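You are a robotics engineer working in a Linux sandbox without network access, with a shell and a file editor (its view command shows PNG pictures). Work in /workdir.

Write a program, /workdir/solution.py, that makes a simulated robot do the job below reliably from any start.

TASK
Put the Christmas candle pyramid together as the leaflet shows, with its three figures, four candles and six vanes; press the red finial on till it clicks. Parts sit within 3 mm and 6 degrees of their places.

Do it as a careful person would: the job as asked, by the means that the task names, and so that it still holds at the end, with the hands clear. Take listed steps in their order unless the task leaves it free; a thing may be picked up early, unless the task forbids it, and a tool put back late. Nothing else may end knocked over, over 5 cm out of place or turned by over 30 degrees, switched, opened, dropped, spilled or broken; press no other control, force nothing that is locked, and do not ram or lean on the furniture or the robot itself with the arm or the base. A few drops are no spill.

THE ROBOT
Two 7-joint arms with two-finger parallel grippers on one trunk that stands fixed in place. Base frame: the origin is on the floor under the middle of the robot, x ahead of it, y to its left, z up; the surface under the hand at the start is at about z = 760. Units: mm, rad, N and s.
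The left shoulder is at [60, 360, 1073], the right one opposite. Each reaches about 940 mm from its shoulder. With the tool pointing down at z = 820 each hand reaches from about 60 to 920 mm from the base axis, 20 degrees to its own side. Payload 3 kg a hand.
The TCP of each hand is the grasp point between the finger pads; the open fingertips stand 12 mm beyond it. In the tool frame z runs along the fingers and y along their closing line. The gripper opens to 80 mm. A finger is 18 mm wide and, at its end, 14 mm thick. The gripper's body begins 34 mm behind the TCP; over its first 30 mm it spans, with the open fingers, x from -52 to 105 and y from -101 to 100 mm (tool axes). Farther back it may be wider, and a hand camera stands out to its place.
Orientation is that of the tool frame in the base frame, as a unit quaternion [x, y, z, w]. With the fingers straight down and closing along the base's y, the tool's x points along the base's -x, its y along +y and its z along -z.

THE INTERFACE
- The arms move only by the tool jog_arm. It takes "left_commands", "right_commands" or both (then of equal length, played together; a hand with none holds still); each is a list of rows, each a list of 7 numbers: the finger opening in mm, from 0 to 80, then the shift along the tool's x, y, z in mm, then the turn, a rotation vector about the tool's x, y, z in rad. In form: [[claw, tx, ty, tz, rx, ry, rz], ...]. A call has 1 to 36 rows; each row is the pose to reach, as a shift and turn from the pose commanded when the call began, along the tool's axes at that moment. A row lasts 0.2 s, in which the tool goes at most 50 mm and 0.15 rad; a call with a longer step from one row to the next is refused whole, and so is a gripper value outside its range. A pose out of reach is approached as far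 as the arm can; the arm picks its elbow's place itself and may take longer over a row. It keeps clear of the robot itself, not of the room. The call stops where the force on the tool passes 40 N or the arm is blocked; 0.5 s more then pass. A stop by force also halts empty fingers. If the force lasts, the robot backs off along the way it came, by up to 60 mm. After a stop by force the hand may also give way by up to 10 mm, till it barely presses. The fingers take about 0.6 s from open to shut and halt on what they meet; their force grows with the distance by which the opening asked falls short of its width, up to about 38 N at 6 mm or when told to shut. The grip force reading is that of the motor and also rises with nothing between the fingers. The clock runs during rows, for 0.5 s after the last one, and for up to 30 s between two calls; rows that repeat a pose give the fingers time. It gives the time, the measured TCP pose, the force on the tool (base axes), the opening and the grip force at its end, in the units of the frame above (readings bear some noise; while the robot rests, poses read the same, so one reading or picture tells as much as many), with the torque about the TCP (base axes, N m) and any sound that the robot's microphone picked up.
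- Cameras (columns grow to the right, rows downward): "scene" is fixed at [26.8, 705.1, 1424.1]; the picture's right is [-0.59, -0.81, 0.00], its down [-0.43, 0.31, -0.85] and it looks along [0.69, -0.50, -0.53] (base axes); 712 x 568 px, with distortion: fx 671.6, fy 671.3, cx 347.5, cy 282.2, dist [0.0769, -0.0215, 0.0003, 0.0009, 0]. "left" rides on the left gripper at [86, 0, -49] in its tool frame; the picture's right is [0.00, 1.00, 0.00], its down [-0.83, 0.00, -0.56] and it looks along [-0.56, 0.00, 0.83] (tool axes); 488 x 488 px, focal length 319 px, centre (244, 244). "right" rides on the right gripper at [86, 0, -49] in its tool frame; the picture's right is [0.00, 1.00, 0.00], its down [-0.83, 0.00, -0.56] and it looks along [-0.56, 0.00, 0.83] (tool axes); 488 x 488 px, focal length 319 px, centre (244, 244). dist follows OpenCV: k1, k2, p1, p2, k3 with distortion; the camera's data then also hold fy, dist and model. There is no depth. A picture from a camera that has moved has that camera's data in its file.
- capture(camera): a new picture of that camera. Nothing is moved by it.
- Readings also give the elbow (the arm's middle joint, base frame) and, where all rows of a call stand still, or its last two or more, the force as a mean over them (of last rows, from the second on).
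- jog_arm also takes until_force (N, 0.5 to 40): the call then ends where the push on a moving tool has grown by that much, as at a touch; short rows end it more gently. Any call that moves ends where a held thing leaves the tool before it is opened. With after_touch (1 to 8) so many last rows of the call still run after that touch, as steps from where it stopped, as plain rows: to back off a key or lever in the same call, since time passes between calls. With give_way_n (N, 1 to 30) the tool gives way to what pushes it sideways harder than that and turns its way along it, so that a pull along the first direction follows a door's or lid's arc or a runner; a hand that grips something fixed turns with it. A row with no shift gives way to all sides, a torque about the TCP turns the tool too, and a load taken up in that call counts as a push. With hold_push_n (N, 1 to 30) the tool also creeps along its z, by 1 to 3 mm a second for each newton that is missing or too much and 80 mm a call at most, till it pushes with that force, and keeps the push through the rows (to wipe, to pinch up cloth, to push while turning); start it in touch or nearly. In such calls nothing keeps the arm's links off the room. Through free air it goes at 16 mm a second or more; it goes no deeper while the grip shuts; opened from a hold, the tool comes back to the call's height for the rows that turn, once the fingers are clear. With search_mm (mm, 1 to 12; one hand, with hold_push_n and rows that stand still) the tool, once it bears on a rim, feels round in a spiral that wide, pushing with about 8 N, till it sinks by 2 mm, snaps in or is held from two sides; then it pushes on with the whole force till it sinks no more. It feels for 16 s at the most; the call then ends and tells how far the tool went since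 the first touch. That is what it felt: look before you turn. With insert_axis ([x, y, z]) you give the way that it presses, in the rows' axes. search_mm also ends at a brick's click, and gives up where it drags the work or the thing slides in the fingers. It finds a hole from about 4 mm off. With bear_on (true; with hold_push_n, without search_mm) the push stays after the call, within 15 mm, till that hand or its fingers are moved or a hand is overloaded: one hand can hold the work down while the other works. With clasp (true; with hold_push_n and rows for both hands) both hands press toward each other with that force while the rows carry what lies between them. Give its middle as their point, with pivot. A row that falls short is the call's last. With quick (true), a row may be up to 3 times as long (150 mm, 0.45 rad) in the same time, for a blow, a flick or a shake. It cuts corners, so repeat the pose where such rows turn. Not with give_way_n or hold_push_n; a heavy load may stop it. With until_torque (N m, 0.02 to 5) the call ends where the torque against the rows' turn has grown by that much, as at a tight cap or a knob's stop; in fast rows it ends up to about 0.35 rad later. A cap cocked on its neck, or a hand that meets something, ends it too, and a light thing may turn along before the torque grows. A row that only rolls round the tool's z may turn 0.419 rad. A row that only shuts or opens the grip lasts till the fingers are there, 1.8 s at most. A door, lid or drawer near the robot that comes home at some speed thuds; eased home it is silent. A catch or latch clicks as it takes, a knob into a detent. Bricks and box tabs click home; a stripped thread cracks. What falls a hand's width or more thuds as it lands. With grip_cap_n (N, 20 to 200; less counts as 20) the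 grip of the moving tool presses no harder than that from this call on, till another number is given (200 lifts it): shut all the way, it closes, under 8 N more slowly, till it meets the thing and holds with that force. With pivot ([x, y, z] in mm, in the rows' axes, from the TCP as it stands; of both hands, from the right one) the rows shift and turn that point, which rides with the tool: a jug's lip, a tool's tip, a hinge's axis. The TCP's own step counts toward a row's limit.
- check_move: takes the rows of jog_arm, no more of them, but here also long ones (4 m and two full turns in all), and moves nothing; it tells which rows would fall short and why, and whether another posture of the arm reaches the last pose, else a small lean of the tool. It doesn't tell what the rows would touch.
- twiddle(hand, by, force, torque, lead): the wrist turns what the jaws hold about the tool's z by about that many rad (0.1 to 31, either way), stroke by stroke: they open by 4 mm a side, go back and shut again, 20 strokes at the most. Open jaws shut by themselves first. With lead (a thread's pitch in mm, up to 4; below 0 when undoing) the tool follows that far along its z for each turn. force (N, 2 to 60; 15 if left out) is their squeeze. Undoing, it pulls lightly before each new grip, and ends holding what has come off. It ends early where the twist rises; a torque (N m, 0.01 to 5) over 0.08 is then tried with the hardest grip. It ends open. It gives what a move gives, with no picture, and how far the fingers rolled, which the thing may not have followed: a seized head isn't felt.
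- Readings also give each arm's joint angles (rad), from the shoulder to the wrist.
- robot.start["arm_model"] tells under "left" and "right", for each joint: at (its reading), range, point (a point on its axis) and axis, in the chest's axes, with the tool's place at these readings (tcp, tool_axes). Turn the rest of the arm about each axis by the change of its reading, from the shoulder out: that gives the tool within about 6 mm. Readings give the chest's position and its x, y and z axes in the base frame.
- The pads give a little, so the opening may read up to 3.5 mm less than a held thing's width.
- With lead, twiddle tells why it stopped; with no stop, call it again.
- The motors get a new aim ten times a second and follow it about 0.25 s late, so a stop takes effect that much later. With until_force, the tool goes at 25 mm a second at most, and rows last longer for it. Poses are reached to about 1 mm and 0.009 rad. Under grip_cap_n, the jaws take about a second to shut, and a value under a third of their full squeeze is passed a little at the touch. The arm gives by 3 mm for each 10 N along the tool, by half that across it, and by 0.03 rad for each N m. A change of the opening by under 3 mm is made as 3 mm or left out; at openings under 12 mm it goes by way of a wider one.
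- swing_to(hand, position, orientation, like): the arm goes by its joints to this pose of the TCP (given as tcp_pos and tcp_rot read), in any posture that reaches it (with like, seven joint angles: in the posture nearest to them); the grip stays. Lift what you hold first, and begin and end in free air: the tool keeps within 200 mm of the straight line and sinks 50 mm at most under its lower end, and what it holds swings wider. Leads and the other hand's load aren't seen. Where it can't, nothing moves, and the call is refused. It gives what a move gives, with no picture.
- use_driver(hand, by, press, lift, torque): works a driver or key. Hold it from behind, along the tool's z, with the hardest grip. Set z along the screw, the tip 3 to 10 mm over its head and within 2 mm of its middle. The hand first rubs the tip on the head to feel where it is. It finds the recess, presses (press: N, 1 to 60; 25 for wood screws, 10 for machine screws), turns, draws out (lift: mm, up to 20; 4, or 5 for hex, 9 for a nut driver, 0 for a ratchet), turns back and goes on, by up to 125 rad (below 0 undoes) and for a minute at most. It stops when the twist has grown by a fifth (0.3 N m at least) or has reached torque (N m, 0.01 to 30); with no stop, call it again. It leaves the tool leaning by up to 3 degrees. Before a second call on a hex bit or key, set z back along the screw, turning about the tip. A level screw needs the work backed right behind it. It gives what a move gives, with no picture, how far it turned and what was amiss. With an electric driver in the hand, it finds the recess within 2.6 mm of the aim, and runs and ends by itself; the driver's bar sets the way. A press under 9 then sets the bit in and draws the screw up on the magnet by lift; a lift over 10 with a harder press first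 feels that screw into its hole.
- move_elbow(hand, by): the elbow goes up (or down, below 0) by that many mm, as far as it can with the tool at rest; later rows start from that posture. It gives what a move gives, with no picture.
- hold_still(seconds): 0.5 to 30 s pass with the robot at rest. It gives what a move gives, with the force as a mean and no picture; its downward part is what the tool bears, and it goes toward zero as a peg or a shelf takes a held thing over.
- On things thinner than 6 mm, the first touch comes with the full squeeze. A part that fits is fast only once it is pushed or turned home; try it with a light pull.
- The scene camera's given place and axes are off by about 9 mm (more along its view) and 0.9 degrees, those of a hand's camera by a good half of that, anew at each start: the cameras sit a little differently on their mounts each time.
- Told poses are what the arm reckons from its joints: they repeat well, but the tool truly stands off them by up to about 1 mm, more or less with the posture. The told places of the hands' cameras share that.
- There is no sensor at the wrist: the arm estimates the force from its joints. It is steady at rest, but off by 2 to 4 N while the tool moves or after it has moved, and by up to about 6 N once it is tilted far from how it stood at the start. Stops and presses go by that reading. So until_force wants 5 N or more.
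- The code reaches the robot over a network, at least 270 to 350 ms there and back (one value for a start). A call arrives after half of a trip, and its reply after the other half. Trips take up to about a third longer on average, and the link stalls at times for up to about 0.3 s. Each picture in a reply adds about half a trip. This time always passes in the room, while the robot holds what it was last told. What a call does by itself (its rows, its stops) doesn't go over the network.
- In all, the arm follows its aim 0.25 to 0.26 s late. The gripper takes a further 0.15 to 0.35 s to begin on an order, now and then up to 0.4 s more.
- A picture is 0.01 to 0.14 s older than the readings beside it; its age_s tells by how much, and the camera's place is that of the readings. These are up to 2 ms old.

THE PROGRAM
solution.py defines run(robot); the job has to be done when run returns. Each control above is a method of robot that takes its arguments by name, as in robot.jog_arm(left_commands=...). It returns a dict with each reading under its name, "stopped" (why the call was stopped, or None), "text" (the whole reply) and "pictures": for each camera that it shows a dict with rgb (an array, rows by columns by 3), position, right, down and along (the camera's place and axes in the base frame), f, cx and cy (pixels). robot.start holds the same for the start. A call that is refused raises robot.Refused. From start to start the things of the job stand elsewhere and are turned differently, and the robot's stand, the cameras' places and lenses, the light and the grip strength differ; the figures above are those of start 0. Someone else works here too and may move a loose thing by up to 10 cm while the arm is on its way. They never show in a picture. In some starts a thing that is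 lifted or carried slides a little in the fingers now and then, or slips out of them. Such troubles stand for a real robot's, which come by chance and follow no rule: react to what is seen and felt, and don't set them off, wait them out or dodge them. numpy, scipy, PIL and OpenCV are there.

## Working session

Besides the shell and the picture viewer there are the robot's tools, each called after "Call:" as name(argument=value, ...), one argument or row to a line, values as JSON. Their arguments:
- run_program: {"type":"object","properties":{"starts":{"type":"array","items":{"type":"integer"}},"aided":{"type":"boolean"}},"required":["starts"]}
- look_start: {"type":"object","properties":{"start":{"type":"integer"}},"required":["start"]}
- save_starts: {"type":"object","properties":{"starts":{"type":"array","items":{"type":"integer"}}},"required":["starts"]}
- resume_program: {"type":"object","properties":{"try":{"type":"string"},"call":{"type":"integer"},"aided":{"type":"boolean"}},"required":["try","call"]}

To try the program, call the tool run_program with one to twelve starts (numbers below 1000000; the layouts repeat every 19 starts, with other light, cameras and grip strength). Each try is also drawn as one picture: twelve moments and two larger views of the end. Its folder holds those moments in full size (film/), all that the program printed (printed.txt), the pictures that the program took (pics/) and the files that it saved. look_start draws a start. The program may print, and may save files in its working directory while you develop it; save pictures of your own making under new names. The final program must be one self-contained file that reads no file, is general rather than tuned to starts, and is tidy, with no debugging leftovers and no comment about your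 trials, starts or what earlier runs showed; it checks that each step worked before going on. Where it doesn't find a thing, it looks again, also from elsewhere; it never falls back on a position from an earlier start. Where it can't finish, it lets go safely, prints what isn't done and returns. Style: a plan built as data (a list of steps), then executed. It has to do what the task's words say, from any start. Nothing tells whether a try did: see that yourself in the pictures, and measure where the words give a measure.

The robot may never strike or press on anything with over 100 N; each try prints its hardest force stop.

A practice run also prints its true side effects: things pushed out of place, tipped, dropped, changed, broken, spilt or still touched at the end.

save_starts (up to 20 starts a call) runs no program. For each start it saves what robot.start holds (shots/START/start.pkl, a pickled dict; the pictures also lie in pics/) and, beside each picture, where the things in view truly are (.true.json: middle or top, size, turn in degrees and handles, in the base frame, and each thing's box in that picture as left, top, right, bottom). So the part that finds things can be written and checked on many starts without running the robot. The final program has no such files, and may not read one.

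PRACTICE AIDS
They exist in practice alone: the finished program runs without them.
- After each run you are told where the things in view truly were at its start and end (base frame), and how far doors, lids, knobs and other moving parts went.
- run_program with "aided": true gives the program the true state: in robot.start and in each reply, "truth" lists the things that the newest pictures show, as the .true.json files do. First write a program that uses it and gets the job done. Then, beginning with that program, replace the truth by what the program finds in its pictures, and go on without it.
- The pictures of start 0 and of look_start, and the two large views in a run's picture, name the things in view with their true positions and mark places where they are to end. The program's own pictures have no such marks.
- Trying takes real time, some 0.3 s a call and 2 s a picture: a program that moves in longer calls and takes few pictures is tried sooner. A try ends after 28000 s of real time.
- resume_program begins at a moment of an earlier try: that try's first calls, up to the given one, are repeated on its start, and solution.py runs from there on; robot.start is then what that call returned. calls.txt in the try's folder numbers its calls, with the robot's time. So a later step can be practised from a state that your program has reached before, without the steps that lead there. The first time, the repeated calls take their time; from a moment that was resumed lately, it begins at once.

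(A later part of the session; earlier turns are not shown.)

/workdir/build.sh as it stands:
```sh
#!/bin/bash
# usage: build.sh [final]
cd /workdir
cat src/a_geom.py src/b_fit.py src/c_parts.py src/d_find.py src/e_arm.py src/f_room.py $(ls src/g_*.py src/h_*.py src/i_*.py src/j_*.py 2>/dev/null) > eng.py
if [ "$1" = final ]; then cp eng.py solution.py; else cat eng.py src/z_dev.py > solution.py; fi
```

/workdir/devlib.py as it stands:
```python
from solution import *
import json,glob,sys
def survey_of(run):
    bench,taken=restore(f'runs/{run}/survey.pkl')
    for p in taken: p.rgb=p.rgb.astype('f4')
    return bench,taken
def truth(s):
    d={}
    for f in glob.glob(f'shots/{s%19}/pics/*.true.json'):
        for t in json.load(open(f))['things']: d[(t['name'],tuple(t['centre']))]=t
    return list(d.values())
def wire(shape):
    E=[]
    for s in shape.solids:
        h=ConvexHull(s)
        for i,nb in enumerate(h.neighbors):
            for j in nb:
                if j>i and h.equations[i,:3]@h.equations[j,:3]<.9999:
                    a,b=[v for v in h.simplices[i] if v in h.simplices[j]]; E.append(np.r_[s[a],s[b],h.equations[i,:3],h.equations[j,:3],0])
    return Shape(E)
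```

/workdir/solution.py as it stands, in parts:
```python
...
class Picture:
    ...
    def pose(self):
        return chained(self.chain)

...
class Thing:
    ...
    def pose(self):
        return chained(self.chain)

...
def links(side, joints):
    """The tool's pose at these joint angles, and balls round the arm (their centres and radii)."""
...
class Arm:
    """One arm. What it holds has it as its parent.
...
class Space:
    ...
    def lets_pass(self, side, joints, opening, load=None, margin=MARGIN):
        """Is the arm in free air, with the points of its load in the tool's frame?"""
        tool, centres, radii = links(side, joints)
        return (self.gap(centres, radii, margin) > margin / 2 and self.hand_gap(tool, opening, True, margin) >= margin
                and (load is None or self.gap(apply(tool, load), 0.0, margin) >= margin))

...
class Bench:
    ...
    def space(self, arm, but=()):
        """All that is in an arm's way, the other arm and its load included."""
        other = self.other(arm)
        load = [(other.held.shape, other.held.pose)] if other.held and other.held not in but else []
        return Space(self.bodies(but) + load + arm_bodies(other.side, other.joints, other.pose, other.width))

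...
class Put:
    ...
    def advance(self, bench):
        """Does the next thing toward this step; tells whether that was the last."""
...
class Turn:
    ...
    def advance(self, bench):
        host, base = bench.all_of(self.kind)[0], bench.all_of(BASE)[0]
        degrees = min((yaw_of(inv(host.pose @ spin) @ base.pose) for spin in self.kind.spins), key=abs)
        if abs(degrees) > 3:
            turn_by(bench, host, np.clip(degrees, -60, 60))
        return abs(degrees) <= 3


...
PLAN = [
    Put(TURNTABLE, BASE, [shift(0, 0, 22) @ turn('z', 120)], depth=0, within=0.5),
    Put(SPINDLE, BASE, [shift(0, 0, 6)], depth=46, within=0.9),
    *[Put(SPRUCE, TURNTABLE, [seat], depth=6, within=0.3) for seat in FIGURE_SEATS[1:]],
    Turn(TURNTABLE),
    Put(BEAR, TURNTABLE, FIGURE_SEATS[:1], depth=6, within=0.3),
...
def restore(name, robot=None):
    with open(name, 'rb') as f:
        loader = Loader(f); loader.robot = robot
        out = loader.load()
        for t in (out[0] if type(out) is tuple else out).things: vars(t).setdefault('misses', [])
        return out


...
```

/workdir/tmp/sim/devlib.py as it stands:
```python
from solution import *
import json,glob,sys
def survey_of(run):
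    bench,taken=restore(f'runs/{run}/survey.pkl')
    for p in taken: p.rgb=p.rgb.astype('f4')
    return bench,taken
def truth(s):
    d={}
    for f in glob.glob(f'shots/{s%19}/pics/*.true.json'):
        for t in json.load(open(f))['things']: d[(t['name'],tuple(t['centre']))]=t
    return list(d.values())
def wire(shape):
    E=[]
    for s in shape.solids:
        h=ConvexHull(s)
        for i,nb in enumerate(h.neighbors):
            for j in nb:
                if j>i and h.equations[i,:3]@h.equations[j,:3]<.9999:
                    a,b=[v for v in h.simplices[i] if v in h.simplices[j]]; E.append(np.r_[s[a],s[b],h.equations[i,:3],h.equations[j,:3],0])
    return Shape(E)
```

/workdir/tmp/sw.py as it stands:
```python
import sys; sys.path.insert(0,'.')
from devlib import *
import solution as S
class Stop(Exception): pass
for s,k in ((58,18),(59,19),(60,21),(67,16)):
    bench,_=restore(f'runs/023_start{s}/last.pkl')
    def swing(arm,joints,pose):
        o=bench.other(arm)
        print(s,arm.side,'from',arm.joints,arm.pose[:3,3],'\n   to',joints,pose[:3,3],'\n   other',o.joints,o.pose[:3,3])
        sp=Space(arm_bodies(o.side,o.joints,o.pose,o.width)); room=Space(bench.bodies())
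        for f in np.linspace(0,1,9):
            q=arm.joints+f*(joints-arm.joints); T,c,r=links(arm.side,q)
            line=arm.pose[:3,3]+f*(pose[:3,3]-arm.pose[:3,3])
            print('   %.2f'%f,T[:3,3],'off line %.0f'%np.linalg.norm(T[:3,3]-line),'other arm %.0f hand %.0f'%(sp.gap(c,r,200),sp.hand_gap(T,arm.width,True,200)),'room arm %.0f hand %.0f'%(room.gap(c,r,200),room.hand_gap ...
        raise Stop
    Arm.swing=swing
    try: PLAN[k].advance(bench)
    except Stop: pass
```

```bash
cd /workdir && ./build.sh && cat > tmp/w62.py <<'E'
import sys; sys.path.insert(0,'.')
from devlib import *
import solution as S
bench,_=restore('runs/023_start62/last.pkl')
for a in bench.arms: print(a.side,a.joints,a.pose[:3,3],a.width)
class Stop(Exception): pass
Arm.swing=lambda *a:None
r0=S.route
def route(space,side,start,goal,opening,load,margin):
    r=r0(space,side,start,goal,opening,load,margin)
    print('route',side,links(side,start)[0][:3,3],'->',links(side,goal)[0][:3,3],goal,r is not None, 'start free',space.lets_pass(side,start,opening,load,margin))
    return r
S.route=route
try: PLAN[15].advance(bench)
except Trouble as e: print(e)
E
python tmp/w62.py; grep -n "stopped 11" -B32 -A14 runs/023_start67/log.txt | cut -c1-200
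```

```text
left [-0.69  1.11  1.01  1.35  0.5   1.02 -3.31] [809.91 228.63 994.77] 35.0
right [ 0.26  0.9   0.62  1.03 -0.59  1.17 -2.76] [ 722.09   93.84 1014.64] 11.4
route right [ 721.93   93.61 1014.38] -> [ 722.01   92.86 1015.04] [ 0.25  0.9   0.64  1.03 -0.6   1.17 -2.77] True start free True
route left [809.6  229.38 995.24] -> [652.86  55.49 956.43] [ 0.15  0.82  0.7   1.96 -2.3   1.94 -0.7 ] False start free True
route left [809.6  229.38 995.24] -> [654.03 144.05 956.43] [-0.78  0.77  0.98  2.32  2.58  1.2  -0.38] False start free True
route left [809.6  229.38 995.24] -> [668.34 162.2  956.43] [-0.32  0.52  0.45  2.25  2.37  1.34  0.11] False start free True
route left [809.6  229.38 995.24] -> [684.74 145.81 947.06] [-0.24  0.58  0.4   2.18  2.39  1.33  0.11] False start free True
route left [809.6  229.38 995.24] -> [686.87 176.04 956.43] [ 0.21  0.58 -0.2   2.11  2.21  1.61  0.44] False start free True
the left camera finds no place to look from
471- 518   966s   track vane  0.7 n12 in hand [ 4.36  0.17  2.17 -0.51  0.48 -0.73] on host [ -9.89  23.83  81.88  -0.28  -0.25 121.49]
472- 519   972s     l jog_arm 12 {'until_force': 10} tcp [845.3  58.3 989.3] F [-1.6 -1.3 -0.3] w 1.6 
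473- 521   972s   track vane  0.71 n2 in hand [ 4.94  0.12  1.98 -0.48  0.6  -0.57] on host [-15.55  27.03  35.66   0.2    0.12 120.35]
474- 522   975s     l jog_arm 4 {'until_force': 10} tcp [843.5  57.5 989.2] F [-1.3 -1.4  0.3] w 1.6 
475- 524   975s   track vane  0.7 n12 in hand [ 4.77  0.13  1.92 -0.47  0.72 -0.57] on host [-14.6   25.41  35.52  -0.01  -0.41 119.91]
476- 525   980s     l jog_arm 4 {'until_force': 10} tcp [844.4  58.1 989.2] F [-1.9 -1.6  1.7] w 1.6 
477- 527   980s   track vane  0.71 n2 in hand [ 4.78  0.12  2.05 -0.47  0.56 -0.51] on host [-15.16  26.13  35.34  -0.12  -0.32 119.75]
478- 528   984s     l jog_arm 11 {'until_force': 7} tcp [844.3  58.3 981.2] F [-1.  -1.5  2.6] w 1.6 STOP stopped in row 8 (left hand): the force on the tool changed by as much as was asked; the comma
479- 530   984s   track vane  0.72 n2 in hand [ 4.49  0.07  2.18 -0.58  0.61 -0.67] on host [-13.78  26.03  29.44   3.06  -0.03 119.16]
480- 531   987s     l jog_arm 6 {'until_force': 10} tcp [844.7  61.1 984.1] F [-1.1 -0.7  1.9] w 1.6 
481- 533   987s   track vane  0.7 n2 in hand [ 4.35  0.11  2.28 -0.51  0.85 -0.55] on host [-16.05  27.27  33.27  -1.2    1.08 120.75]
482- 534   990s     l jog_arm 5 {'until_force': 10} tcp [843.3  59.7 986.5] F [ 0.3 -0.8  0.6] w 1.6 
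483- 536   990s   track vane  0.71 n2 in hand [ 4.62  0.1   2.16 -0.62  0.75 -0.43] on host [-15.28  25.95  34.43  -0.12  -0.27 120.09]
484- 537   994s     l jog_arm 10 {'until_force': 7} tcp [843.9  59.3 980.2] F [-1.1 -2.2  4. ] w 1.6 STOP stopped in row 7 (left hand): the force on the tool changed by as much as was asked; the comma
485- 539   994s   track vane  0.71 n2 in hand [ 4.32  0.06  2.23 -0.6   0.44 -0.71] on host [-14.87  25.13  29.44   1.42  -0.46 119.58]
486- 540   997s     l jog_arm 6 {'until_force': 10} tcp [844.2  60.4 983.5] F [ 0.1 -1.8  3.1] w 1.6 
487- 542   997s   track vane  0.71 n12 in hand [ 4.83  0.13  2.21 -0.45  2.1  -0.59] on host [-15.82  28.46  32.44  -0.79   0.46 121.74]
488- 543  1002s     l jog_arm 5 {'until_force': 10} tcp [841.3  58.1 986.8] F [-0.4 -1.4  1.4] w 1.6 
489- 545  1002s   track vane  0.69 n12 in hand [ 4.87  0.1   2.13 -0.45  1.52 -0.49] on host [-15.17  24.42  35.04  -0.34   0.19 119.48]
490- 546  1006s     l jog_arm 4 {'until_force': 10} tcp [842.   58.8 987.5] F [ 0.  -1.4  1. ] w 1.6 
491- 548  1006s   track vane  0.7 n2 in hand [ 4.9   0.09  2.11 -0.49  1.53 -0.43] on host [-15.15  25.19  34.95   0.21  -0.1  119.96]
492- 549  1009s     l jog_arm 4 {'until_force': 10} tcp [842.2  58.9 987.5] F [-1.3 -0.4  1.2] w 1.6 
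493- 551  1009s   track vane  0.71 n12 in hand [ 5.09  0.1   1.92 -0.58  1.95 -0.44] on host [-15.1   25.73  34.8    0.36  -0.35 120.27]
494- 552  1015s     l jog_arm 11 {'until_force': 7} tcp [842.3  58.7 979.7] F [-0.9 -0.8  2.3] w 1.6 STOP stopped in row 8 (left hand): the force on the tool changed by as much as was asked; the comma
495- 554  1015s   track vane  0.72 n2 in hand [ 4.98  0.06  2.08 -0.58  1.34 -0.59] on host [-14.96  25.05  28.89   1.14  -0.36 119.33]
496- 555  1018s     l jog_arm 7 {'until_force': 10} tcp [844.2  59.1 984.8] F [-2.4 -1.9  1.9] w 1.6 
497- 557  1018s   track vane  0.71 n2 in hand [ 4.85  0.13  2.19 -0.46  2.08 -0.57] on host [-15.34  27.82  33.79  -0.97   0.61 120.98]
498- 558  1022s     l jog_arm 5 {'until_force': 10} tcp [842.5  58.  987.3] F [-0.9 -1.   2.8] w 1.6 
499- 560  1022s   track vane  0.71 n2 in hand [ 5.07  0.1   1.92 -0.46  2.22 -0.43] on host [-15.07  26.32  34.97   0.17   0.06 119.99]
500- 561  1026s     l jog_arm 11 {'until_force': 7} tcp [843.5  58.9 979.3] F [-1.7  1.1  2.7] w 1.6 STOP stopped in row 9 (left hand): the force on the tool changed by as much as was asked; the comma
501- 563  1026s   track vane  0.71 n2 in hand [ 5.08  0.05  2.11 -0.57  2.07 -0.5 ] on host [-14.7   26.17  28.56   1.51  -0.59 119.39]
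502- 564  1029s     l jog_arm 8  tcp [ 838.9   53.2 1033.3] F [-0.7 -0.3  1. ] w 1.6 
503: 564  1029s PRINT put a vane on the hub: the vane stopped 11.6 mm short
504- 564  1029s choose vane cost 1.8 [ 795.78   24.31 1015.91] yaw 27.3 tilt 2.7 inhand  -> l[w3 o19 at [55  6 15] lean 62 az 95]
505- 565  1030s     l swing_to   tcp [ 844.4   60.  1032.7] F [-0.6  0.8  2.1] w 1.6 
506- 567  1030s   track vane  0.69 n12 in hand [ 2.86  0.09  2.48 -0.56 -2.41 -0.51] on host [-17.33  22.22  84.39  -4.16   1.52 115.84]
507- 568  1036s     l jog_arm 12 {'until_force': 10} tcp [845.3  60.4 988.2] F [-1.6  0.1  1.6] w 1.6 
508- 570  1036s   track vane  0.7 n3 in hand [ 3.33  0.1   2.05 -0.59 -2.27 -0.47] on host [-15.23  26.21  35.85  -0.06  -0.   120.16]
509- 571  1041s     l jog_arm 11 {'until_force': 7} tcp [845.1  60.5 968.6] F [-0.5 -1.8  0.2] w 1.6 
510- 573  1041s   track vane  0.75 n2 in hand [ 3.13  0.06  2.3  -0.62 -2.64 -0.44] on host [-15.25  26.02  17.18   0.76  -0.7  119.6 ]
511- 574  1045s     l jog_arm 9  tcp [840.1 115.1 998.6] F [-2.5 -0.9  3.2] w 18.6 
512- 576  1045s   track vane  0.62 n12 [797.73  32.08 955.08] yaw 25.2 tilt 3.9 on host [-16.08  26.48  17.65  -1.05   4.26 119.64]
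513- 576  1045s CHECKPOINT 16 call 576 real 1623
514- 576  1045s choose vane cost 9.5 [ 583.45 -240.91  767.02] yaw 94.4 tilt 89.8 r[w33 o43 at [ 0 -9  2] lean 8 az 276] => l[w2 o18 at [62  0 12] lean 40 az 120] -> l[w2 o18 at [61  0 12] lean 90 az 
515- 577  1052s     r swing_to   tcp [ 705.3 -112.8  998.7] F [ 1.4 -0.8  0.3] w 28.6 
516- 578  1055s     r swing_to   tcp [ 582.7 -248.5  821.7] F [ 0.  -0.3 -1.7] w 28.6 
517- 579  1055s   track vane  0.77 n2 [ 583.09 -239.8   765.83] yaw 94.4 tilt 89.7
```

```bash
cd /workdir && python tmp/sw.py 2>&1 | grep -v "^   0\.[1-9]" | cut -c1-220; cat tmp/x1.py; ls runs | tail -5; cat runs/024*/printed.txt | head -60
```

```text
58 right from [-0.06  0.1   0.64  2.11  0.56  0.38 -0.61] [ 609.85   -8.35 1098.99] 
   to [ 0.14  1.04  0.78  1.4   2.53  0.2  -0.16] [640. 180. 880.] 
   other [-0.18 -0.31  0.01  2.38  0.    1.07 -0.18] [ 500.6   439.85 1080.6 ]
   0.00 [ 610.19   -7.55 1099.01] off line 1 other arm 200 hand 200 room arm 173 hand 110 elbow [ 179. -346. 1379.] wrist [ 457. -113. 1226.] min z of hand 1079
   1.00 [640. 180. 880.] off line 0 other arm 195 hand 181 room arm 20 hand 26 elbow [ 367. -282. 1161.] wrist [ 570.   30. 1032.] min z of hand 846
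59 right from [0.12 0.95 0.3  1.14 0.74 0.66 1.98] [851.54 -42.18 959.28] 
   to [ 0.11  0.46  0.17  1.96  0.13  0.78 -1.41] [ 640. -180.  880.] 
   other [ 0.22  0.73  0.13  1.09 -0.13  1.36 -1.33] [ 774.75  150.93 1027.96]
   0.00 [852.41 -42.2  959.39] off line 1 other arm 129 hand 104 room arm 78 hand 31 elbow [ 368. -331. 1184.] wrist [ 710. -162. 1086.] min z of hand 945
   1.00 [ 640. -180.  880.] off line 0 other arm 197 hand 200 room arm 102 hand 96 elbow [ 279. -357. 1318.] wrist [ 571. -226. 1089.] min z of hand 902
60 right from [ 0.07  0.65 -0.11  1.85  2.09  0.13  1.22] [ 720.29 -436.37  834.71] 
   to [ 0.21  0.52 -0.01  1.69  1.34  0.43  0.06] [ 808.45 -202.36 1006.73] 
   other [ 0.33  0.69 -0.41  1.74  1.87  1.51 -0.24] [750.08 178.39 972.26]
   0.00 [ 720.29 -436.33  834.21] off line 0 other arm 200 hand 200 room arm 129 hand 34 elbow [ 315. -385. 1278.] wrist [ 614. -370. 1021.] min z of hand 833
   1.00 [ 808.45 -202.36 1006.73] off line 0 other arm 200 hand 200 room arm 133 hand 83 elbow [ 291. -347. 1306.] wrist [ 634. -243. 1142.] min z of hand 948
67 left from [ 0.21  0.71  0.54  1.86 -0.29 -0.01  0.29] [ 609.   -143.43  922.8 ] 
   to [-0.08  0.59  1.17  1.92 -2.07  1.77 -2.08] [ 613.35  -26.83 1142.79] 
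   other [-0.    0.65  0.04  1.62  0.73  1.43 -2.38] [ 658.14 -213.73  912.23]
   0.00 [ 610.21 -144.49  922.36] off line 2 other arm 132 hand 47 room arm 56 hand 47 elbow [ 326.  291. 1254.] wrist [ 493.   20. 1022.] min z of hand 903
   1.00 [ 613.35  -26.83 1142.79] off line 0 other arm 123 hand 108 room arm 200 hand 139 elbow [ 294.  317. 1299.] wrist [ 394.  -48. 1190.] min z of hand 1043
arm=bench.arms[1]
q0=arm.joints.copy(); q1=np.array([0.21,0.52,-0.01,1.69,1.34,0.43,0.06])
def sw(name,q,like=True):
    T=links('right',q)[0]
    try:
        r=robot.swing_to(hand='right',position=T[:3,3].tolist(),orientation=Rotation.from_matrix(T[:3,:3]).as_quat().tolist(),**({'like':q.tolist()} if like else {}))
        print(name,'OK',np.array(r['right_joint angles']),'asked',q); return r
    except robot.Refused as e: print(name,'REFUSED',e)
def test(name,q,like=True):
    if sw(name,q,like): sw('  back',q0)
test('same',q1)
test('zero',q0)
for f in (0.05,0.25,0.5,0.75): test('f%.2f'%f,q0+f*(q1-q0))
test('nolike',q1,False)
for j,d in ((1,-0.1),(6,-0.5),(5,0.3),(5,-0.3),(4,-0.5),(0,0.3)):
    q=q0.copy(); q[j]+=d; q[1]-=0.03; test('j%d %+.1f'%(j+1,d),q)
q=q0.copy(); q[1]-=0.1
if sw('up',q): sw('  then goal',q1)
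print(robot.last['text'])
023_start65
023_start66
023_start67
023_start68
024_start60
same REFUSED it found no way there; nothing moved
zero OK [ 0.07  0.65 -0.11  1.85  2.09  0.13  1.22] asked [ 0.07  0.65 -0.11  1.85  2.09  0.13  1.22]
  back OK [ 0.07  0.65 -0.11  1.85  2.09  0.13  1.22] asked [ 0.07  0.65 -0.11  1.85  2.09  0.13  1.22]
f0.05 OK [ 0.08  0.64 -0.11  1.84  2.05  0.15  1.18] asked [ 0.08  0.64 -0.1   1.84  2.06  0.14  1.16]
  back OK [ 0.07  0.65 -0.1   1.85  2.08  0.12  1.23] asked [ 0.07  0.65 -0.11  1.85  2.09  0.13  1.22]
f0.25 OK [ 0.1   0.61 -0.07  1.81  1.9   0.2   0.94] asked [ 0.11  0.61 -0.08  1.81  1.9   0.2   0.93]
  back OK [ 0.07  0.65 -0.1   1.84  2.09  0.12  1.21] asked [ 0.07  0.65 -0.11  1.85  2.09  0.13  1.22]
f0.50 OK [ 0.15  0.58 -0.07  1.77  1.72  0.28  0.64] asked [ 0.14  0.58 -0.06  1.77  1.72  0.28  0.64]
  back OK [ 0.05  0.64 -0.08  1.84  2.1   0.12  1.2 ] asked [ 0.07  0.65 -0.11  1.85  2.09  0.13  1.22]
f0.75 OK [ 0.15  0.55 -0.01  1.73  1.51  0.35  0.36] asked [ 0.18  0.55 -0.03  1.73  1.53  0.35  0.35]
  back OK [ 0.07  0.65 -0.1   1.85  2.08  0.12  1.23] asked [ 0.07  0.65 -0.11  1.85  2.09  0.13  1.22]
nolike OK [-0.12  0.55  0.4   1.71  1.12  0.29  0.13] asked [ 0.21  0.52 -0.01  1.69  1.34  0.43  0.06]
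  back OK [ 0.07  0.65 -0.1   1.85  2.08  0.13  1.23] asked [ 0.07  0.65 -0.11  1.85  2.09  0.13  1.22]
j2 -0.1 OK [ 0.07  0.52 -0.1   1.85  2.09  0.13  1.22] asked [ 0.07  0.52 -0.11  1.85  2.09  0.13  1.22]
  back OK [ 0.07  0.65 -0.1   1.85  2.1   0.13  1.2 ] asked [ 0.07  0.65 -0.11  1.85  2.09  0.13  1.22]
j7 -0.5 OK [ 0.08  0.62 -0.11  1.85  2.1   0.13  0.72] asked [ 0.07  0.62 -0.11  1.85  2.09  0.13  0.72]
  back OK [ 0.07  0.65 -0.1   1.84  2.1   0.13  1.21] asked [ 0.07  0.65 -0.11  1.85  2.09  0.13  1.22]
j6 +0.3 OK [ 0.08  0.62 -0.11  1.85  2.09  0.43  1.22] asked [ 0.07  0.62 -0.11  1.85  2.09  0.43  1.22]
  back OK [ 0.07  0.65 -0.11  1.84  2.1   0.13  1.22] asked [ 0.07  0.65 -0.11  1.85  2.09  0.13  1.22]
j6 -0.3 OK [ 0.07  0.61 -0.1   1.86  2.04 -0.17  1.27] asked [ 0.07  0.62 -0.11  1.85  2.09 -0.17  1.22]
  back OK [ 0.07  0.65 -0.1   1.84  2.11  0.13  1.2 ] asked [ 0.07  0.65 -0.11  1.85  2.09  0.13  1.22]
j5 -0.5 OK [ 0.07  0.62 -0.1   1.85  1.6   0.13  1.21] asked [ 0.07  0.62 -0.11  1.85  1.59  0.13  1.22]
  back OK [ 0.07  0.65 -0.1   1.84  2.09  0.12  1.22] asked [ 0.07  0.65 -0.11  1.85  2.09  0.13  1.22]
j1 +0.3 OK [ 0.36  0.62 -0.09  1.84  2.1   0.13  1.21] asked [ 0.37  0.62 -0.11  1.85  2.09  0.13  1.22]
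  back OK [ 0.07  0.65 -0.1   1.85  2.09  0.13  1.23] asked [ 0.07  0.65 -0.11  1.85  2.09  0.13  1.22]
up OK [ 0.07  0.55 -0.1   1.85  2.08  0.13  1.23] asked [ 0.07  0.55 -0.11  1.85  2.09  0.13  1.22]
  then goal REFUSED it found no way there; nothing moved
time: 1379.6
left_tcp_pos: [750.5, 177.6, 972.1]
left_tcp_rot: [-0.283, 0.681, -0.669, -0.097]
left_force: [-1.8, 1.8, -0.5]
left_moment: [-0.23, 0.06, 0.2]
left_grip_width: 17.4
left_grasp_force: 0.0
left_joint angles: [0.328, 0.691, -0.398, 1.735, 1.871, 1.504, -0.243]
left_elbow: [316.8, 307.0, 1267.8]
right_tcp_pos: [740.8, -434.5, 900.8]
right_tcp_rot: [0.917, -0.056, 0.391, -0.058]
right_force: [0.1, 0.5, -1.4]
right_moment: [-0.05, -0.27, -0.09]
right_grip_width: 17.4
right_grasp_force: 38.0
right_joint angles: [0.066, 0.545, -0.099, 1.848, 2.084, 0.127, 1.227]
right_elbow: [293.9, -353.0, 1300.8]
chest position: [-0.3, -0.0, 1073.0]
chest axes: [[1.0, 0.0, 0.0001], [0.0, 1.0, 0.0], [-0.0001, 0.0, 1.0]]
ALL STEPS DONE
calls 741 sim 1379.6 real 78 cpu 2 MB 88
```

```bash
cd /workdir && df -h . | tail -1; du -sh runs; grep -h "LOST" runs/023_start*/log.txt | cut -c1-150; for s in 57 58 59 60 61 62 63 64 65 66 67 68; do echo -n "$s: "; grep " track " runs/023_start$s/log.txt | grep -v LOST | awk '{print $5, $4}' | sort -n | head -8 | tr '\n' ' '; echo; done
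```

```text
/dev/vda        252G  5.5G   76G   7% /
3.9G	runs
 716  1248s   track finial LOST 0.07 n3 [ 899.61 -185.79  767.38] yaw -97.2 tilt 51.7
 271   504s   track beam LOST 0.44 n13 in hand [0. 0. 0. 0. 0. 0.]
 690  1214s   track finial LOST 0.33 n3 [ 909.36 -305.2   769.67] yaw -123.3 tilt 88.0
 128   270s   track spruce LOST 0.47 n3 [744.4  532.41 770.07] yaw -85.9 tilt 0.3
 163   339s   track spruce LOST 0.47 n3 [807.54 419.95 770.23] yaw -92.8 tilt 1.0
 171   354s   track spruce LOST 0.48 n3 [807.1  419.73 770.38] yaw -91.6 tilt 1.7
 179   370s   track spruce LOST 0.46 n3 [807.3  420.04 770.41] yaw -95.0 tilt 1.8
 187   386s   track spruce LOST 0.46 n3 [806.67 420.22 770.43] yaw -86.6 tilt 1.9
 195   400s   track spruce LOST 0.47 n3 [807.21 419.82 770.47] yaw -89.0 tilt 2.1
 203   415s   track spruce LOST 0.44 n3 [807.06 420.18 770.46] yaw -92.6 tilt 2.1
 211   430s   track spruce LOST 0.47 n3 [807.02 420.17 770.39] yaw -90.9 tilt 1.7
 740  1306s   track finial LOST 0.48 n3 [ 903.51 -264.08  766.8 ] yaw -103.4 tilt 52.4
 750  1327s   track finial LOST 0.5 n3 [ 896.72 -260.79  768.13] yaw -94.9 tilt 59.4
 778  1398s   track finial LOST 0.42 n12 [773.35 -30.04 963.96] yaw -91.6 tilt 0.5 on host [ -0.33   0.57 198.96   1.12  -0.19   1.83]
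 655  1126s   track vane LOST 0.12 n3 [ 780.84 -458.92  773.3 ] yaw 55.6 tilt 4.0
57: 0.51 spruce 0.66 spruce 0.66 spruce 0.68 spruce 0.68 spruce 0.68 spruce 0.7 spindle 0.71 spindle 
58: 0.62 beam 0.63 spruce 0.65 bear 0.66 bear 0.66 vane 0.67 bear 0.68 spruce 0.69 candle 
59: 0.56 vane 0.59 vane 0.61 spruce 0.62 bear 0.62 vane 0.63 vane 0.64 spruce 0.65 bear 
60: 0.59 vane 0.6 spruce 0.62 candle 0.62 pillar 0.62 pillar 0.63 bear 0.64 bear 0.64 bear 
61: 0.6 spruce 0.63 vane 0.63 vane 0.65 beam 0.65 candle 0.66 bear 0.66 vane 0.66 vane 
62: 0.53 spruce 0.63 vane 0.68 bear 0.69 beam 0.69 spruce 0.71 bear 0.71 candle 0.71 spruce 
63: 0.62 bear 0.66 bear 0.66 bear 0.66 spruce 0.66 vane 0.67 bear 0.67 bear 0.67 vane 
64: 0.53 spruce 0.59 spruce 0.67 spindle 0.68 spindle 0.69 spindle 0.7 spindle 0.7 spruce 0.71 spindle 
65: 0.57 finial 0.57 vane 0.58 vane 0.6 vane 0.6 vane 0.63 vane 0.64 bear 0.65 vane 
66: 0.54 vane 0.55 spruce 0.56 vane 0.57 vane 0.58 vane 0.59 bear 0.59 vane 0.6 bear 
67: 0.48 vane 0.49 spruce 0.54 vane 0.55 vane 0.56 vane 0.56 vane 0.57 spruce 0.57 vane 
68: 0.61 vane 0.63 spruce 0.63 vane 0.64 bear 0.64 spruce 0.65 vane 0.66 vane 0.67 spruce 
```

```bash
cd /workdir && grep -n "finial" runs/023_start66/log.txt | cut -c1-250 | head -30; grep -v "^left\|^right\|^chest\|^time" runs/023_start66/log.txt | sed -n '/PRESS/,+22p' | cut -c1-200 | head -40; grep -B6 "did not click" runs/023_start6[13568]/log.txt | cut -c1-330
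```

```text
45:  67   131s seek finial [('1.15', [692, -422, 779], 90)]
682: 738  1336s choose finial cost 8.7 [ 699.26 -405.26  779.51] yaw -24.2 tilt 90.4 r[w19 o29 at [-5  0 22] lean 40 az 248]  -> r[w19 o35 at [-5  0 22] lean 50 az 235]
684: 740  1343s   track finial  0.77 n2 [ 699.82 -406.38  779.88] yaw -25.6 tilt 89.8
686: 742  1346s   track finial  0.76 n2 [ 699.94 -406.28  780.06] yaw -24.0 tilt 90.7
690: 746  1352s   track finial  0.81 n2 in hand [-0.13 -0.06  2.04 -0.35 -0.25  0.55]
691: 746  1352s choose finial cost 1.4 [ 699.46 -405.05  815.52] yaw 149.6 tilt 90.2 inhand  -> r[w18 o34 at [-7  0 24] lean 50 az 247]
696: 752  1362s   track finial  0.79 n2 in hand [-0.72 -0.09  2.52  0.01 -0.6   0.55] on host [  0.89   0.64 247.15   0.93  -0.09 161.49]
698: 755  1367s   track finial  0.78 n2 in hand [-0.78 -0.02  2.62  0.19 -0.8   0.36] on host [  0.41  -0.61 211.74   0.46  -0.07 162.54]
700: 758  1370s   track finial  0.73 n2 in hand [-0.79 -0.01  2.62  0.27 -0.42  0.29] on host [  0.26   0.77 211.61  -0.8   -0.4  162.47]
702: 761  1373s   track finial  0.77 n2 in hand [-0.86 -0.    2.64  0.45 -0.47  0.31] on host [ -0.44   0.34 211.56   0.21  -0.11 162.29]
704: 764  1376s   track finial  0.76 n2 in hand [-0.79  0.02  2.58  0.61 -0.46  0.46] on host [ -0.28   0.45 211.43   0.19  -0.16 162.54]
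706: 767  1379s   track finial  0.76 n2 in hand [-0.84 -0.    2.61  0.41 -0.42  0.25] on host [ -0.29   0.28 211.41   0.16  -0.09 162.81]
708: 770  1383s   track finial  0.77 n2 in hand [-0.88 -0.01  2.64  0.84 -0.34  0.12] on host [ -0.25   0.45 200.17  -0.08  -1.22 162.33]
711: 772  1393s PRINT the finial did not click
733: 775  1394s   track finial  0.73 n2 in hand [-3.51  0.02  0.48  0.95 -0.79  0.17] on host [ -0.33   0.57 198.96   0.01  -1.63 161.84]
735: 778  1398s   track finial LOST 0.42 n12 [773.35 -30.04 963.96] yaw -91.6 tilt 0.5 on host [ -0.33   0.57 198.96   1.12  -0.19   1.83]
736: 778  1398s PRINT put a finial on the spindle: the finial is not where it was
780: 852  1566s seek finial a finial was not found
781: 852  1566s PRINT FAILED at step 21 Trouble('a finial was not found')
 773  1394s PRESS time: 1394.1
 775  1394s   track finial  0.73 n2 in hand [-3.51  0.02  0.48  0.95 -0.79  0.17] on host [ -0.33   0.57 198.96   0.01  -1.63 161.84]
 776  1398s     r jog_arm 8  tcp [ 754.6  -77.4 1021.6] F [-0.4  0.6  2.9] w 34.7 
 778  1398s   track finial LOST 0.42 n12 [773.35 -30.04 963.96] yaw -91.6 tilt 0.5 on host [ -0.33   0.57 198.96   1.12  -0.19   1.83]
 778  1398s PRINT put a finial on the spindle: the finial is not where it was
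 779  1406s     r swing_to   tcp [ 626.3 -193.9 1072.2] F [-1.  -1.   2.8] w 34.7 
 780  1408s     r swing_to   tcp [ 776.3 -193.8  881.4] F [-1.5 -0.1  5.4] w 34.7 
 782  1411s     r swing_to   tcp [ 706.8 -193.7  880.9] F [ 1.  -0.9  4.6] w 34.7 
 783  1414s     r swing_to   tcp [ 527.1 -207.1  878.5] F [ 1.4 -0.6  0.4] w 34.7 
 784  1418s     r swing_to   tcp [609.  -32.9 881.6] F [-1.6 -0.3  2.6] w 34.7 
 787  1423s     l swing_to   tcp [ 703.   152.8 1002.3] F [-2.3  1.  -2. ] w 18.4 
 788  1424s     l swing_to   tcp [627.3 232.1 879.7] F [-3.1  1.3 -2.9] w 18.4 
 790  1428s     l swing_to   tcp [593.3 408.1 921.2] F [-1.7  2.1 -3.5] w 18.4 
 792  1431s     l swing_to   tcp [561.9 585.7 939.2] F [-2.1  2.5 -2.4] w 18.4 
 794  1437s     l swing_to   tcp [837.4 392.3 939.2] F [ 0.3 -0.6 -3.2] w 18.4 
 796  1440s     l swing_to   tcp [824.8 235.4 958.5] F [-0.8  0.  -2.2] w 18.4 
 798  1444s     l swing_to   tcp [882.9 255.6 917. ] F [-1.7  1.6 -2.8] w 18.4 
 800  1450s     l swing_to   tcp [ 500.5  441.1 1078.6] F [-0.7 -1.2 -1.7] w 18.4 
 801  1454s     r swing_to   tcp [ 486.  -253.4  884.7] F [2.8 1.5 0. ] w 34.7 
 802  1456s     r swing_to   tcp [ 688.3 -181.4  898.4] F [ 0.8 -1.1  2.7] w 34.7 
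 804  1459s     r swing_to   tcp [ 654.7 -346.1  940.5] F [0.3 1.9 1.4] w 34.7 
 806  1461s     r swing_to   tcp [ 636.8 -570.8  939.9] F [-0.5  1.4  1.8] w 34.7 
 808  1465s     r swing_to   tcp [ 854.  -402.1  926.8] F [ 1.2 -2.4 -0.6] w 34.7 
runs/023_start61/log.txt- 757  1332s     l jog_arm 4 {'until_force': 10} tcp [ 770.1   22.3 1000.9] F [0.2 0.7 0.5] w 17.6 
runs/023_start61/log.txt- 759  1332s   track finial  0.8 n2 in hand [-0.07 -0.03 -0.33 -0.03 -0.98  0.3 ] on host [ -0.08   0.06 211.55  -0.13  -0.16  -0.29]
runs/023_start61/log.txt- 760  1336s     l jog_arm 10 {'until_force': 7} tcp [770.3  22.6 989.5] F [ 2.4 -0.1  6.2] w 17.6 
runs/023_start61/log.txt- 762  1336s   track finial  0.78 n2 in hand [-0.51 -0.05 -0.27 -0.2  -1.43  0.27] on host [  0.44   0.21 200.34   0.22  -0.65   0.08]
runs/023_start61/log.txt- 763  1342s     l jog_arm 17 {'until_force': 20} tcp [771.3  22.7 987.4] F [ 1.1  1.1 21. ] w 17.6  heard: snap
runs/023_start61/log.txt- 764  1347s     l jog_arm 18 {'until_force': 14} tcp [772.3  22.7 985.8] F [2.5 0.1 5.6] w 18.0 STOP stopped in row 18 (left hand): the force on the tool changed by as much as was asked; the commanded pose now lies on the row's line, as far along as the tool got
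runs/023_start61/log.txt: 764  1347s PRINT the finial did not click
--
runs/023_start63/log.txt- 729  1296s     r jog_arm 4 {'until_force': 10} tcp [ 765.9   16.1 1000. ] F [-0.6 -1.6  1.1] w 17.7 
runs/023_start63/log.txt- 731  1296s   track finial  0.78 n2 in hand [-1.54  0.    1.12  0.39  0.22 -0.34] on host [ -0.22   0.13 211.85   0.04  -0.59 140.9 ]
runs/023_start63/log.txt- 732  1301s     r jog_arm 10 {'until_force': 7} tcp [766.3  15.6 988.2] F [ 1.7 -1.7  6.6] w 17.7 
runs/023_start63/log.txt- 734  1301s   track finial  0.73 n2 in hand [-1.79 -0.01  1.04  0.34  0.69 -0.13] on host [  0.29   0.31 200.36  -0.19   0.21 139.99]
runs/023_start63/log.txt- 735  1306s     r jog_arm 17 {'until_force': 20} tcp [766.7  15.1 986.6] F [ 1.  -1.2 23.8] w 17.7  heard: snap
runs/023_start63/log.txt- 736  1310s     r jog_arm 19 {'until_force': 14} tcp [768.6  13.8 985.7] F [-0.6 -1.1  5.4] w 17.7 STOP stopped in row 15 (right hand): the force on the tool changed by as much as was asked; the commanded pose now lies on the row's line, as far along as the tool got
runs/023_start63/log.txt: 736  1310s PRINT the finial did not click
--
runs/023_start65/log.txt- 786  1392s     l jog_arm 4 {'until_force': 10} tcp [ 770.   121.5 1003.1] F [-0.1  0.2 -0.9] w 17.8 
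runs/023_start65/log.txt- 788  1392s   track finial  0.78 n2 in hand [ 0.16 -0.2   1.5  -0.31 -0.16  0.95] on host [ -0.13  -0.18 211.88  -0.11   0.15   2.9 ]
runs/023_start65/log.txt- 789  1396s     l jog_arm 10 {'until_force': 7} tcp [770.5 121.3 991.6] F [-0.1 -0.1  4.2] w 17.8 
runs/023_start65/log.txt- 791  1396s   track finial  0.72 n2 in hand [ 0.13 -0.17  1.5  -0.43  0.01  1.01] on host [  0.22   0.2  200.16   0.29   0.31   2.7 ]
runs/023_start65/log.txt- 792  1402s     l jog_arm 17 {'until_force': 20} tcp [771.2 121.8 985.6] F [ 0.1  0.7 16. ] w 17.8  heard: snap
runs/023_start65/log.txt- 793  1403s     l jog_arm 1 {'until_force': 14} tcp [771.2 121.8 985.3] F [ 0.2  0.8 15.7] w 17.8 
runs/023_start65/log.txt: 793  1403s PRINT the finial did not click
--
runs/023_start66/log.txt- 765  1379s     r jog_arm 4 {'until_force': 10} tcp [ 767.3  -35.3 1000.2] F [-1.7 -1.   4.2] w 17.5 
runs/023_start66/log.txt- 767  1379s   track finial  0.76 n2 in hand [-0.84 -0.    2.61  0.41 -0.42  0.25] on host [ -0.29   0.28 211.41   0.16  -0.09 162.81]
runs/023_start66/log.txt- 768  1383s     r jog_arm 10 {'until_force': 7} tcp [768.1 -36.3 989.1] F [-1.2 -0.8 10.4] w 17.5 
runs/023_start66/log.txt- 770  1383s   track finial  0.77 n2 in hand [-0.88 -0.01  2.64  0.84 -0.34  0.12] on host [ -0.25   0.45 200.17  -0.08  -1.22 162.33]
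runs/023_start66/log.txt- 771  1389s     r jog_arm 17 {'until_force': 20} tcp [768.7 -37.3 987.8] F [-0.7 -0.4 26.3] w 17.5  heard: snap
runs/023_start66/log.txt- 772  1393s     r jog_arm 19 {'until_force': 14} tcp [769.5 -36.7 984.4] F [-1.7 -1.5  8.3] w 17.7 STOP stopped in row 17 (right hand): the force on the tool changed by as much as was asked; the commanded pose now lies on the row's line, as far along as the tool got
runs/023_start66/log.txt: 772  1393s PRINT the finial did not click
--
runs/023_start68/log.txt- 743  1280s     l jog_arm 4 {'until_force': 10} tcp [ 769.5   20.8 1003.2] F [-0.2  1.  -0.4] w 17.9 
runs/023_start68/log.txt- 745  1280s   track finial  0.77 n2 in hand [-0.09  0.12  0.93  1.42  0.89 -1.15] on host [ -0.08   0.33 212.     0.08   0.13  63.05]
runs/023_start68/log.txt- 746  1284s     l jog_arm 10 {'until_force': 7} tcp [769.3  20.5 991.3] F [0.1 1.8 3.7] w 17.9 
runs/023_start68/log.txt- 748  1284s   track finial  0.78 n2 in hand [-0.23  0.11  1.04  1.23  1.22 -0.79] on host [ -0.24   0.28 200.03   0.08   0.41  62.6 ]
runs/023_start68/log.txt- 749  1290s     l jog_arm 17 {'until_force': 20} tcp [770.   19.9 988.6] F [-0.9  1.3 17.3] w 17.7  heard: snap
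runs/023_start68/log.txt- 750  1294s     l jog_arm 17 {'until_force': 14} tcp [768.7  19.2 986.2] F [-0.8  1.5  3.4] w 17.9 STOP stopped in row 15 (left hand): the force on the tool changed by as much as was asked; the commanded pose now lies on the row's line, as far along as the tool got
runs/023_start68/log.txt: 750  1294s PRINT the finial did not click
```

```bash
cd /workdir && for s in 58 59 60 61 62 63 65 66 67 68; do echo -n "$s: "; grep " track turntable\| track hub" runs/023_start$s/log.txt | grep -v "in hand" | awk '{for(i=1;i<=NF;i++) if($i=="yaw") printf "%s:%s:%s(%s) ", $1,substr($4,1,3),$(i+1),$5}'; echo; done; sed -n '/CHECKPOINT 4 /,/CHECKPOINT 5 /p' runs/023_start61/log.txt | cut -c1-200
```

```text
58: 75:tur:-89.8(0.93) 77:tur:-89.8(0.91) 98:tur:30.6(0.93) 190:tur:-29.4(0.93) 200:tur:-87.8(0.9) 448:hub:-87.6(0.91) 450:hub:-87.6(0.91) 478:hub:-94.9(0.84) 
59: 70:tur:-90.0(0.93) 72:tur:-90.0(0.94) 89:tur:30.0(0.93) 192:tur:-28.8(0.92) 202:tur:-89.0(0.88) 462:hub:-90.0(0.87) 464:hub:-90.0(0.86) 485:hub:-95.9(0.85) 
60: 76:tur:-90.1(0.92) 78:tur:-90.1(0.93) 96:tur:30.1(0.92) 181:tur:-30.4(0.92) 191:tur:-89.4(0.88) 434:hub:-90.1(0.88) 436:hub:-90.1(0.89) 455:hub:-85.0(0.83) 705:hub:-89.5(0.64) 
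61: 68:tur:-89.8(0.93) 70:tur:-89.8(0.92) 87:tur:30.0(0.92) 180:tur:-27.3(0.94) 190:tur:-86.8(0.9) 200:tur:-88.8(0.9) 471:hub:-91.3(0.85) 473:hub:-91.3(0.84) 498:hub:-86.1(0.85) 711:hub:-90.2(0.82) 
62: 65:tur:-89.9(0.94) 67:tur:-89.9(0.95) 88:tur:29.8(0.93) 176:tur:-28.5(0.93) 186:tur:-87.2(0.9) 489:hub:-118.1(0.91) 491:hub:-118.1(0.9) 513:hub:-94.1(0.86) 
63: 69:tur:-90.2(0.93) 71:tur:-90.2(0.93) 88:tur:30.1(0.93) 181:tur:-29.8(0.93) 191:tur:-88.3(0.88) 444:hub:-116.0(0.86) 446:hub:-116.0(0.87) 468:hub:-85.0(0.87) 684:hub:-91.1(0.75) 
65: 65:tur:-89.9(0.94) 67:tur:-89.9(0.93) 85:tur:30.0(0.94) 170:tur:-26.8(0.94) 180:tur:-86.3(0.89) 189:tur:-89.3(0.93) 449:hub:-88.0(0.87) 451:hub:-88.0(0.86) 472:hub:-96.0(0.86) 736:hub:-89.9(0.78) 
66: 75:tur:-89.7(0.92) 77:tur:-89.7(0.92) 98:tur:30.5(0.94) 203:tur:-27.4(0.94) 213:tur:-87.5(0.88) 491:hub:-99.0(0.84) 493:hub:-99.0(0.82) 517:hub:-94.9(0.83) 738:hub:-90.5(0.82) 
67: 68:tur:-89.9(0.92) 70:tur:-89.8(0.87) 87:tur:30.6(0.9) 167:tur:-28.7(0.92) 177:tur:-88.5(0.87) 441:hub:-90.9(0.84) 443:hub:-90.9(0.82) 465:hub:-95.5(0.81) 
68: 68:tur:-90.0(0.94) 70:tur:-90.0(0.93) 88:tur:30.0(0.93) 183:tur:-29.2(0.93) 193:tur:-89.5(0.9) 452:hub:-103.3(0.89) 454:hub:-103.3(0.9) 475:hub:-95.9(0.81) 709:hub:-91.7(0.75) 
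 170   325s CHECKPOINT 4 call 170 real 630
 171   331s     r swing_to   tcp [ 500.8 -439.7 1079.9] F [ 1.7 -0.1 -1.4] w 79.9 
 172   332s     l swing_to   tcp [ 728.    18.1 1012.8] F [-0.7 -0.5  0.3] w 40.0 
 173   332s   track spruce  0.71 n3 [730.04  19.67 786.55] yaw -88.3 tilt 0.8
 174   337s     l jog_arm 20  tcp [728.1  18.6 843.1] F [0. 3. 2.] w 40.0 
 175   337s   track spruce  0.81 n2 [730.43  19.8  786.53] yaw -88.3 tilt 0.2
 176   340s     l jog_arm 5 {'until_force': 10} tcp [728.3  19.2 821.6] F [0.4 2.5 1.6] w 40.0 
 177   341s     l jog_arm 1  tcp [728.3  19.1 821.8] F [0.4 2.6 1.7] w 22.7 
 178   347s     l jog_arm 22 {'until_force': 12} tcp [747.4  55.3 821.7] F [-0.5  2.   0.8] w 22.7 
 179   352s     l jog_arm 19  tcp [ 746.7   56.  1010.1] F [-1.2  2.5 -0.6] w 39.6 
 180   352s   track turntable  0.94 n2 [770.11  20.28 782.02] yaw -27.3 tilt 0.1 on host [  0.96  39.82  -4.54   0.4   -0.16 119.29]
 181   356s     l swing_to   tcp [ 649.9   23.2 1034.5] F [ 0.5 -1.6  1.3] w 39.6 
 182   358s     l swing_to   tcp [730.9  73.6 868.7] F [-1.3 -0.3  2.2] w 39.6 
 183   358s   track spruce  0.79 n2 [749.61  54.48 786.69] yaw -146.4 tilt 0.1
 184   360s     l jog_arm 4  tcp [741.5  62.8 841.4] F [0.2 1.9 1.4] w 39.6 
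 185   360s   track spruce  0.83 n2 [749.72  54.4  786.73] yaw -146.4 tilt 0.3
 186   363s     l jog_arm 5 {'until_force': 10} tcp [749.1  55.  821.7] F [2.4 3.9 1.4] w 39.6 
 187   364s     l jog_arm 1  tcp [749.1  55.  821.7] F [2.5 3.8 1.4] w 23.0 
 188   369s     l jog_arm 22 {'until_force': 12} tcp [789.   55.4 821.8] F [-0.3 -1.   2. ] w 23.0 
 189   373s     l jog_arm 10  tcp [801.2  94.5 893.6] F [-0.4 -1.1  0.7] w 39.2 
 190   373s   track turntable  0.9 n2 [770.33  19.94 781.87] yaw -86.8 tilt 0.2 on host [  0.66  39.15  -4.79  -0.11  -0.17 119.9 ]
 191   375s     l swing_to   tcp [787.6  65.1 953.1] F [ 1.4  0.1 -0.8] w 39.2 
 192   377s     l swing_to   tcp [781.   86.2 877. ] F [ 2.  -0.1  0.5] w 39.2 
 193   377s   track spruce  0.79 n2 [788.73  54.41 786.56] yaw 152.9 tilt 0.2
 194   379s     l jog_arm 5  tcp [785.5  66.2 840.7] F [ 0.4  3.  -0.3] w 39.2 
 195   379s   track spruce  0.78 n2 [788.82  54.6  786.9 ] yaw 153.6 tilt 0.3
 196   382s     l jog_arm 5 {'until_force': 10} tcp [788.   55.3 822.8] F [1.8 1.5 1.8] w 39.2 
 197   383s     l jog_arm 1  tcp [787.8  55.6 822.9] F [1.9 1.3 2.4] w 23.0 
 198   384s     l jog_arm 2 {'until_force': 12} tcp [789.4  54.5 823.3] F [1.5 0.3 1.6] w 23.0 
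 199   388s     l jog_arm 9  tcp [783.4  86.2 878.8] F [ 0.3  0.6 -0.7] w 40.0 
 200   388s   track turntable  0.9 n2 [770.42  19.67 781.79] yaw -88.8 tilt 0.1 on host [  0.01  39.28  -5.06  -0.26   0.07 120.8 ]
 200   388s CHECKPOINT 5 call 200 real 693
```

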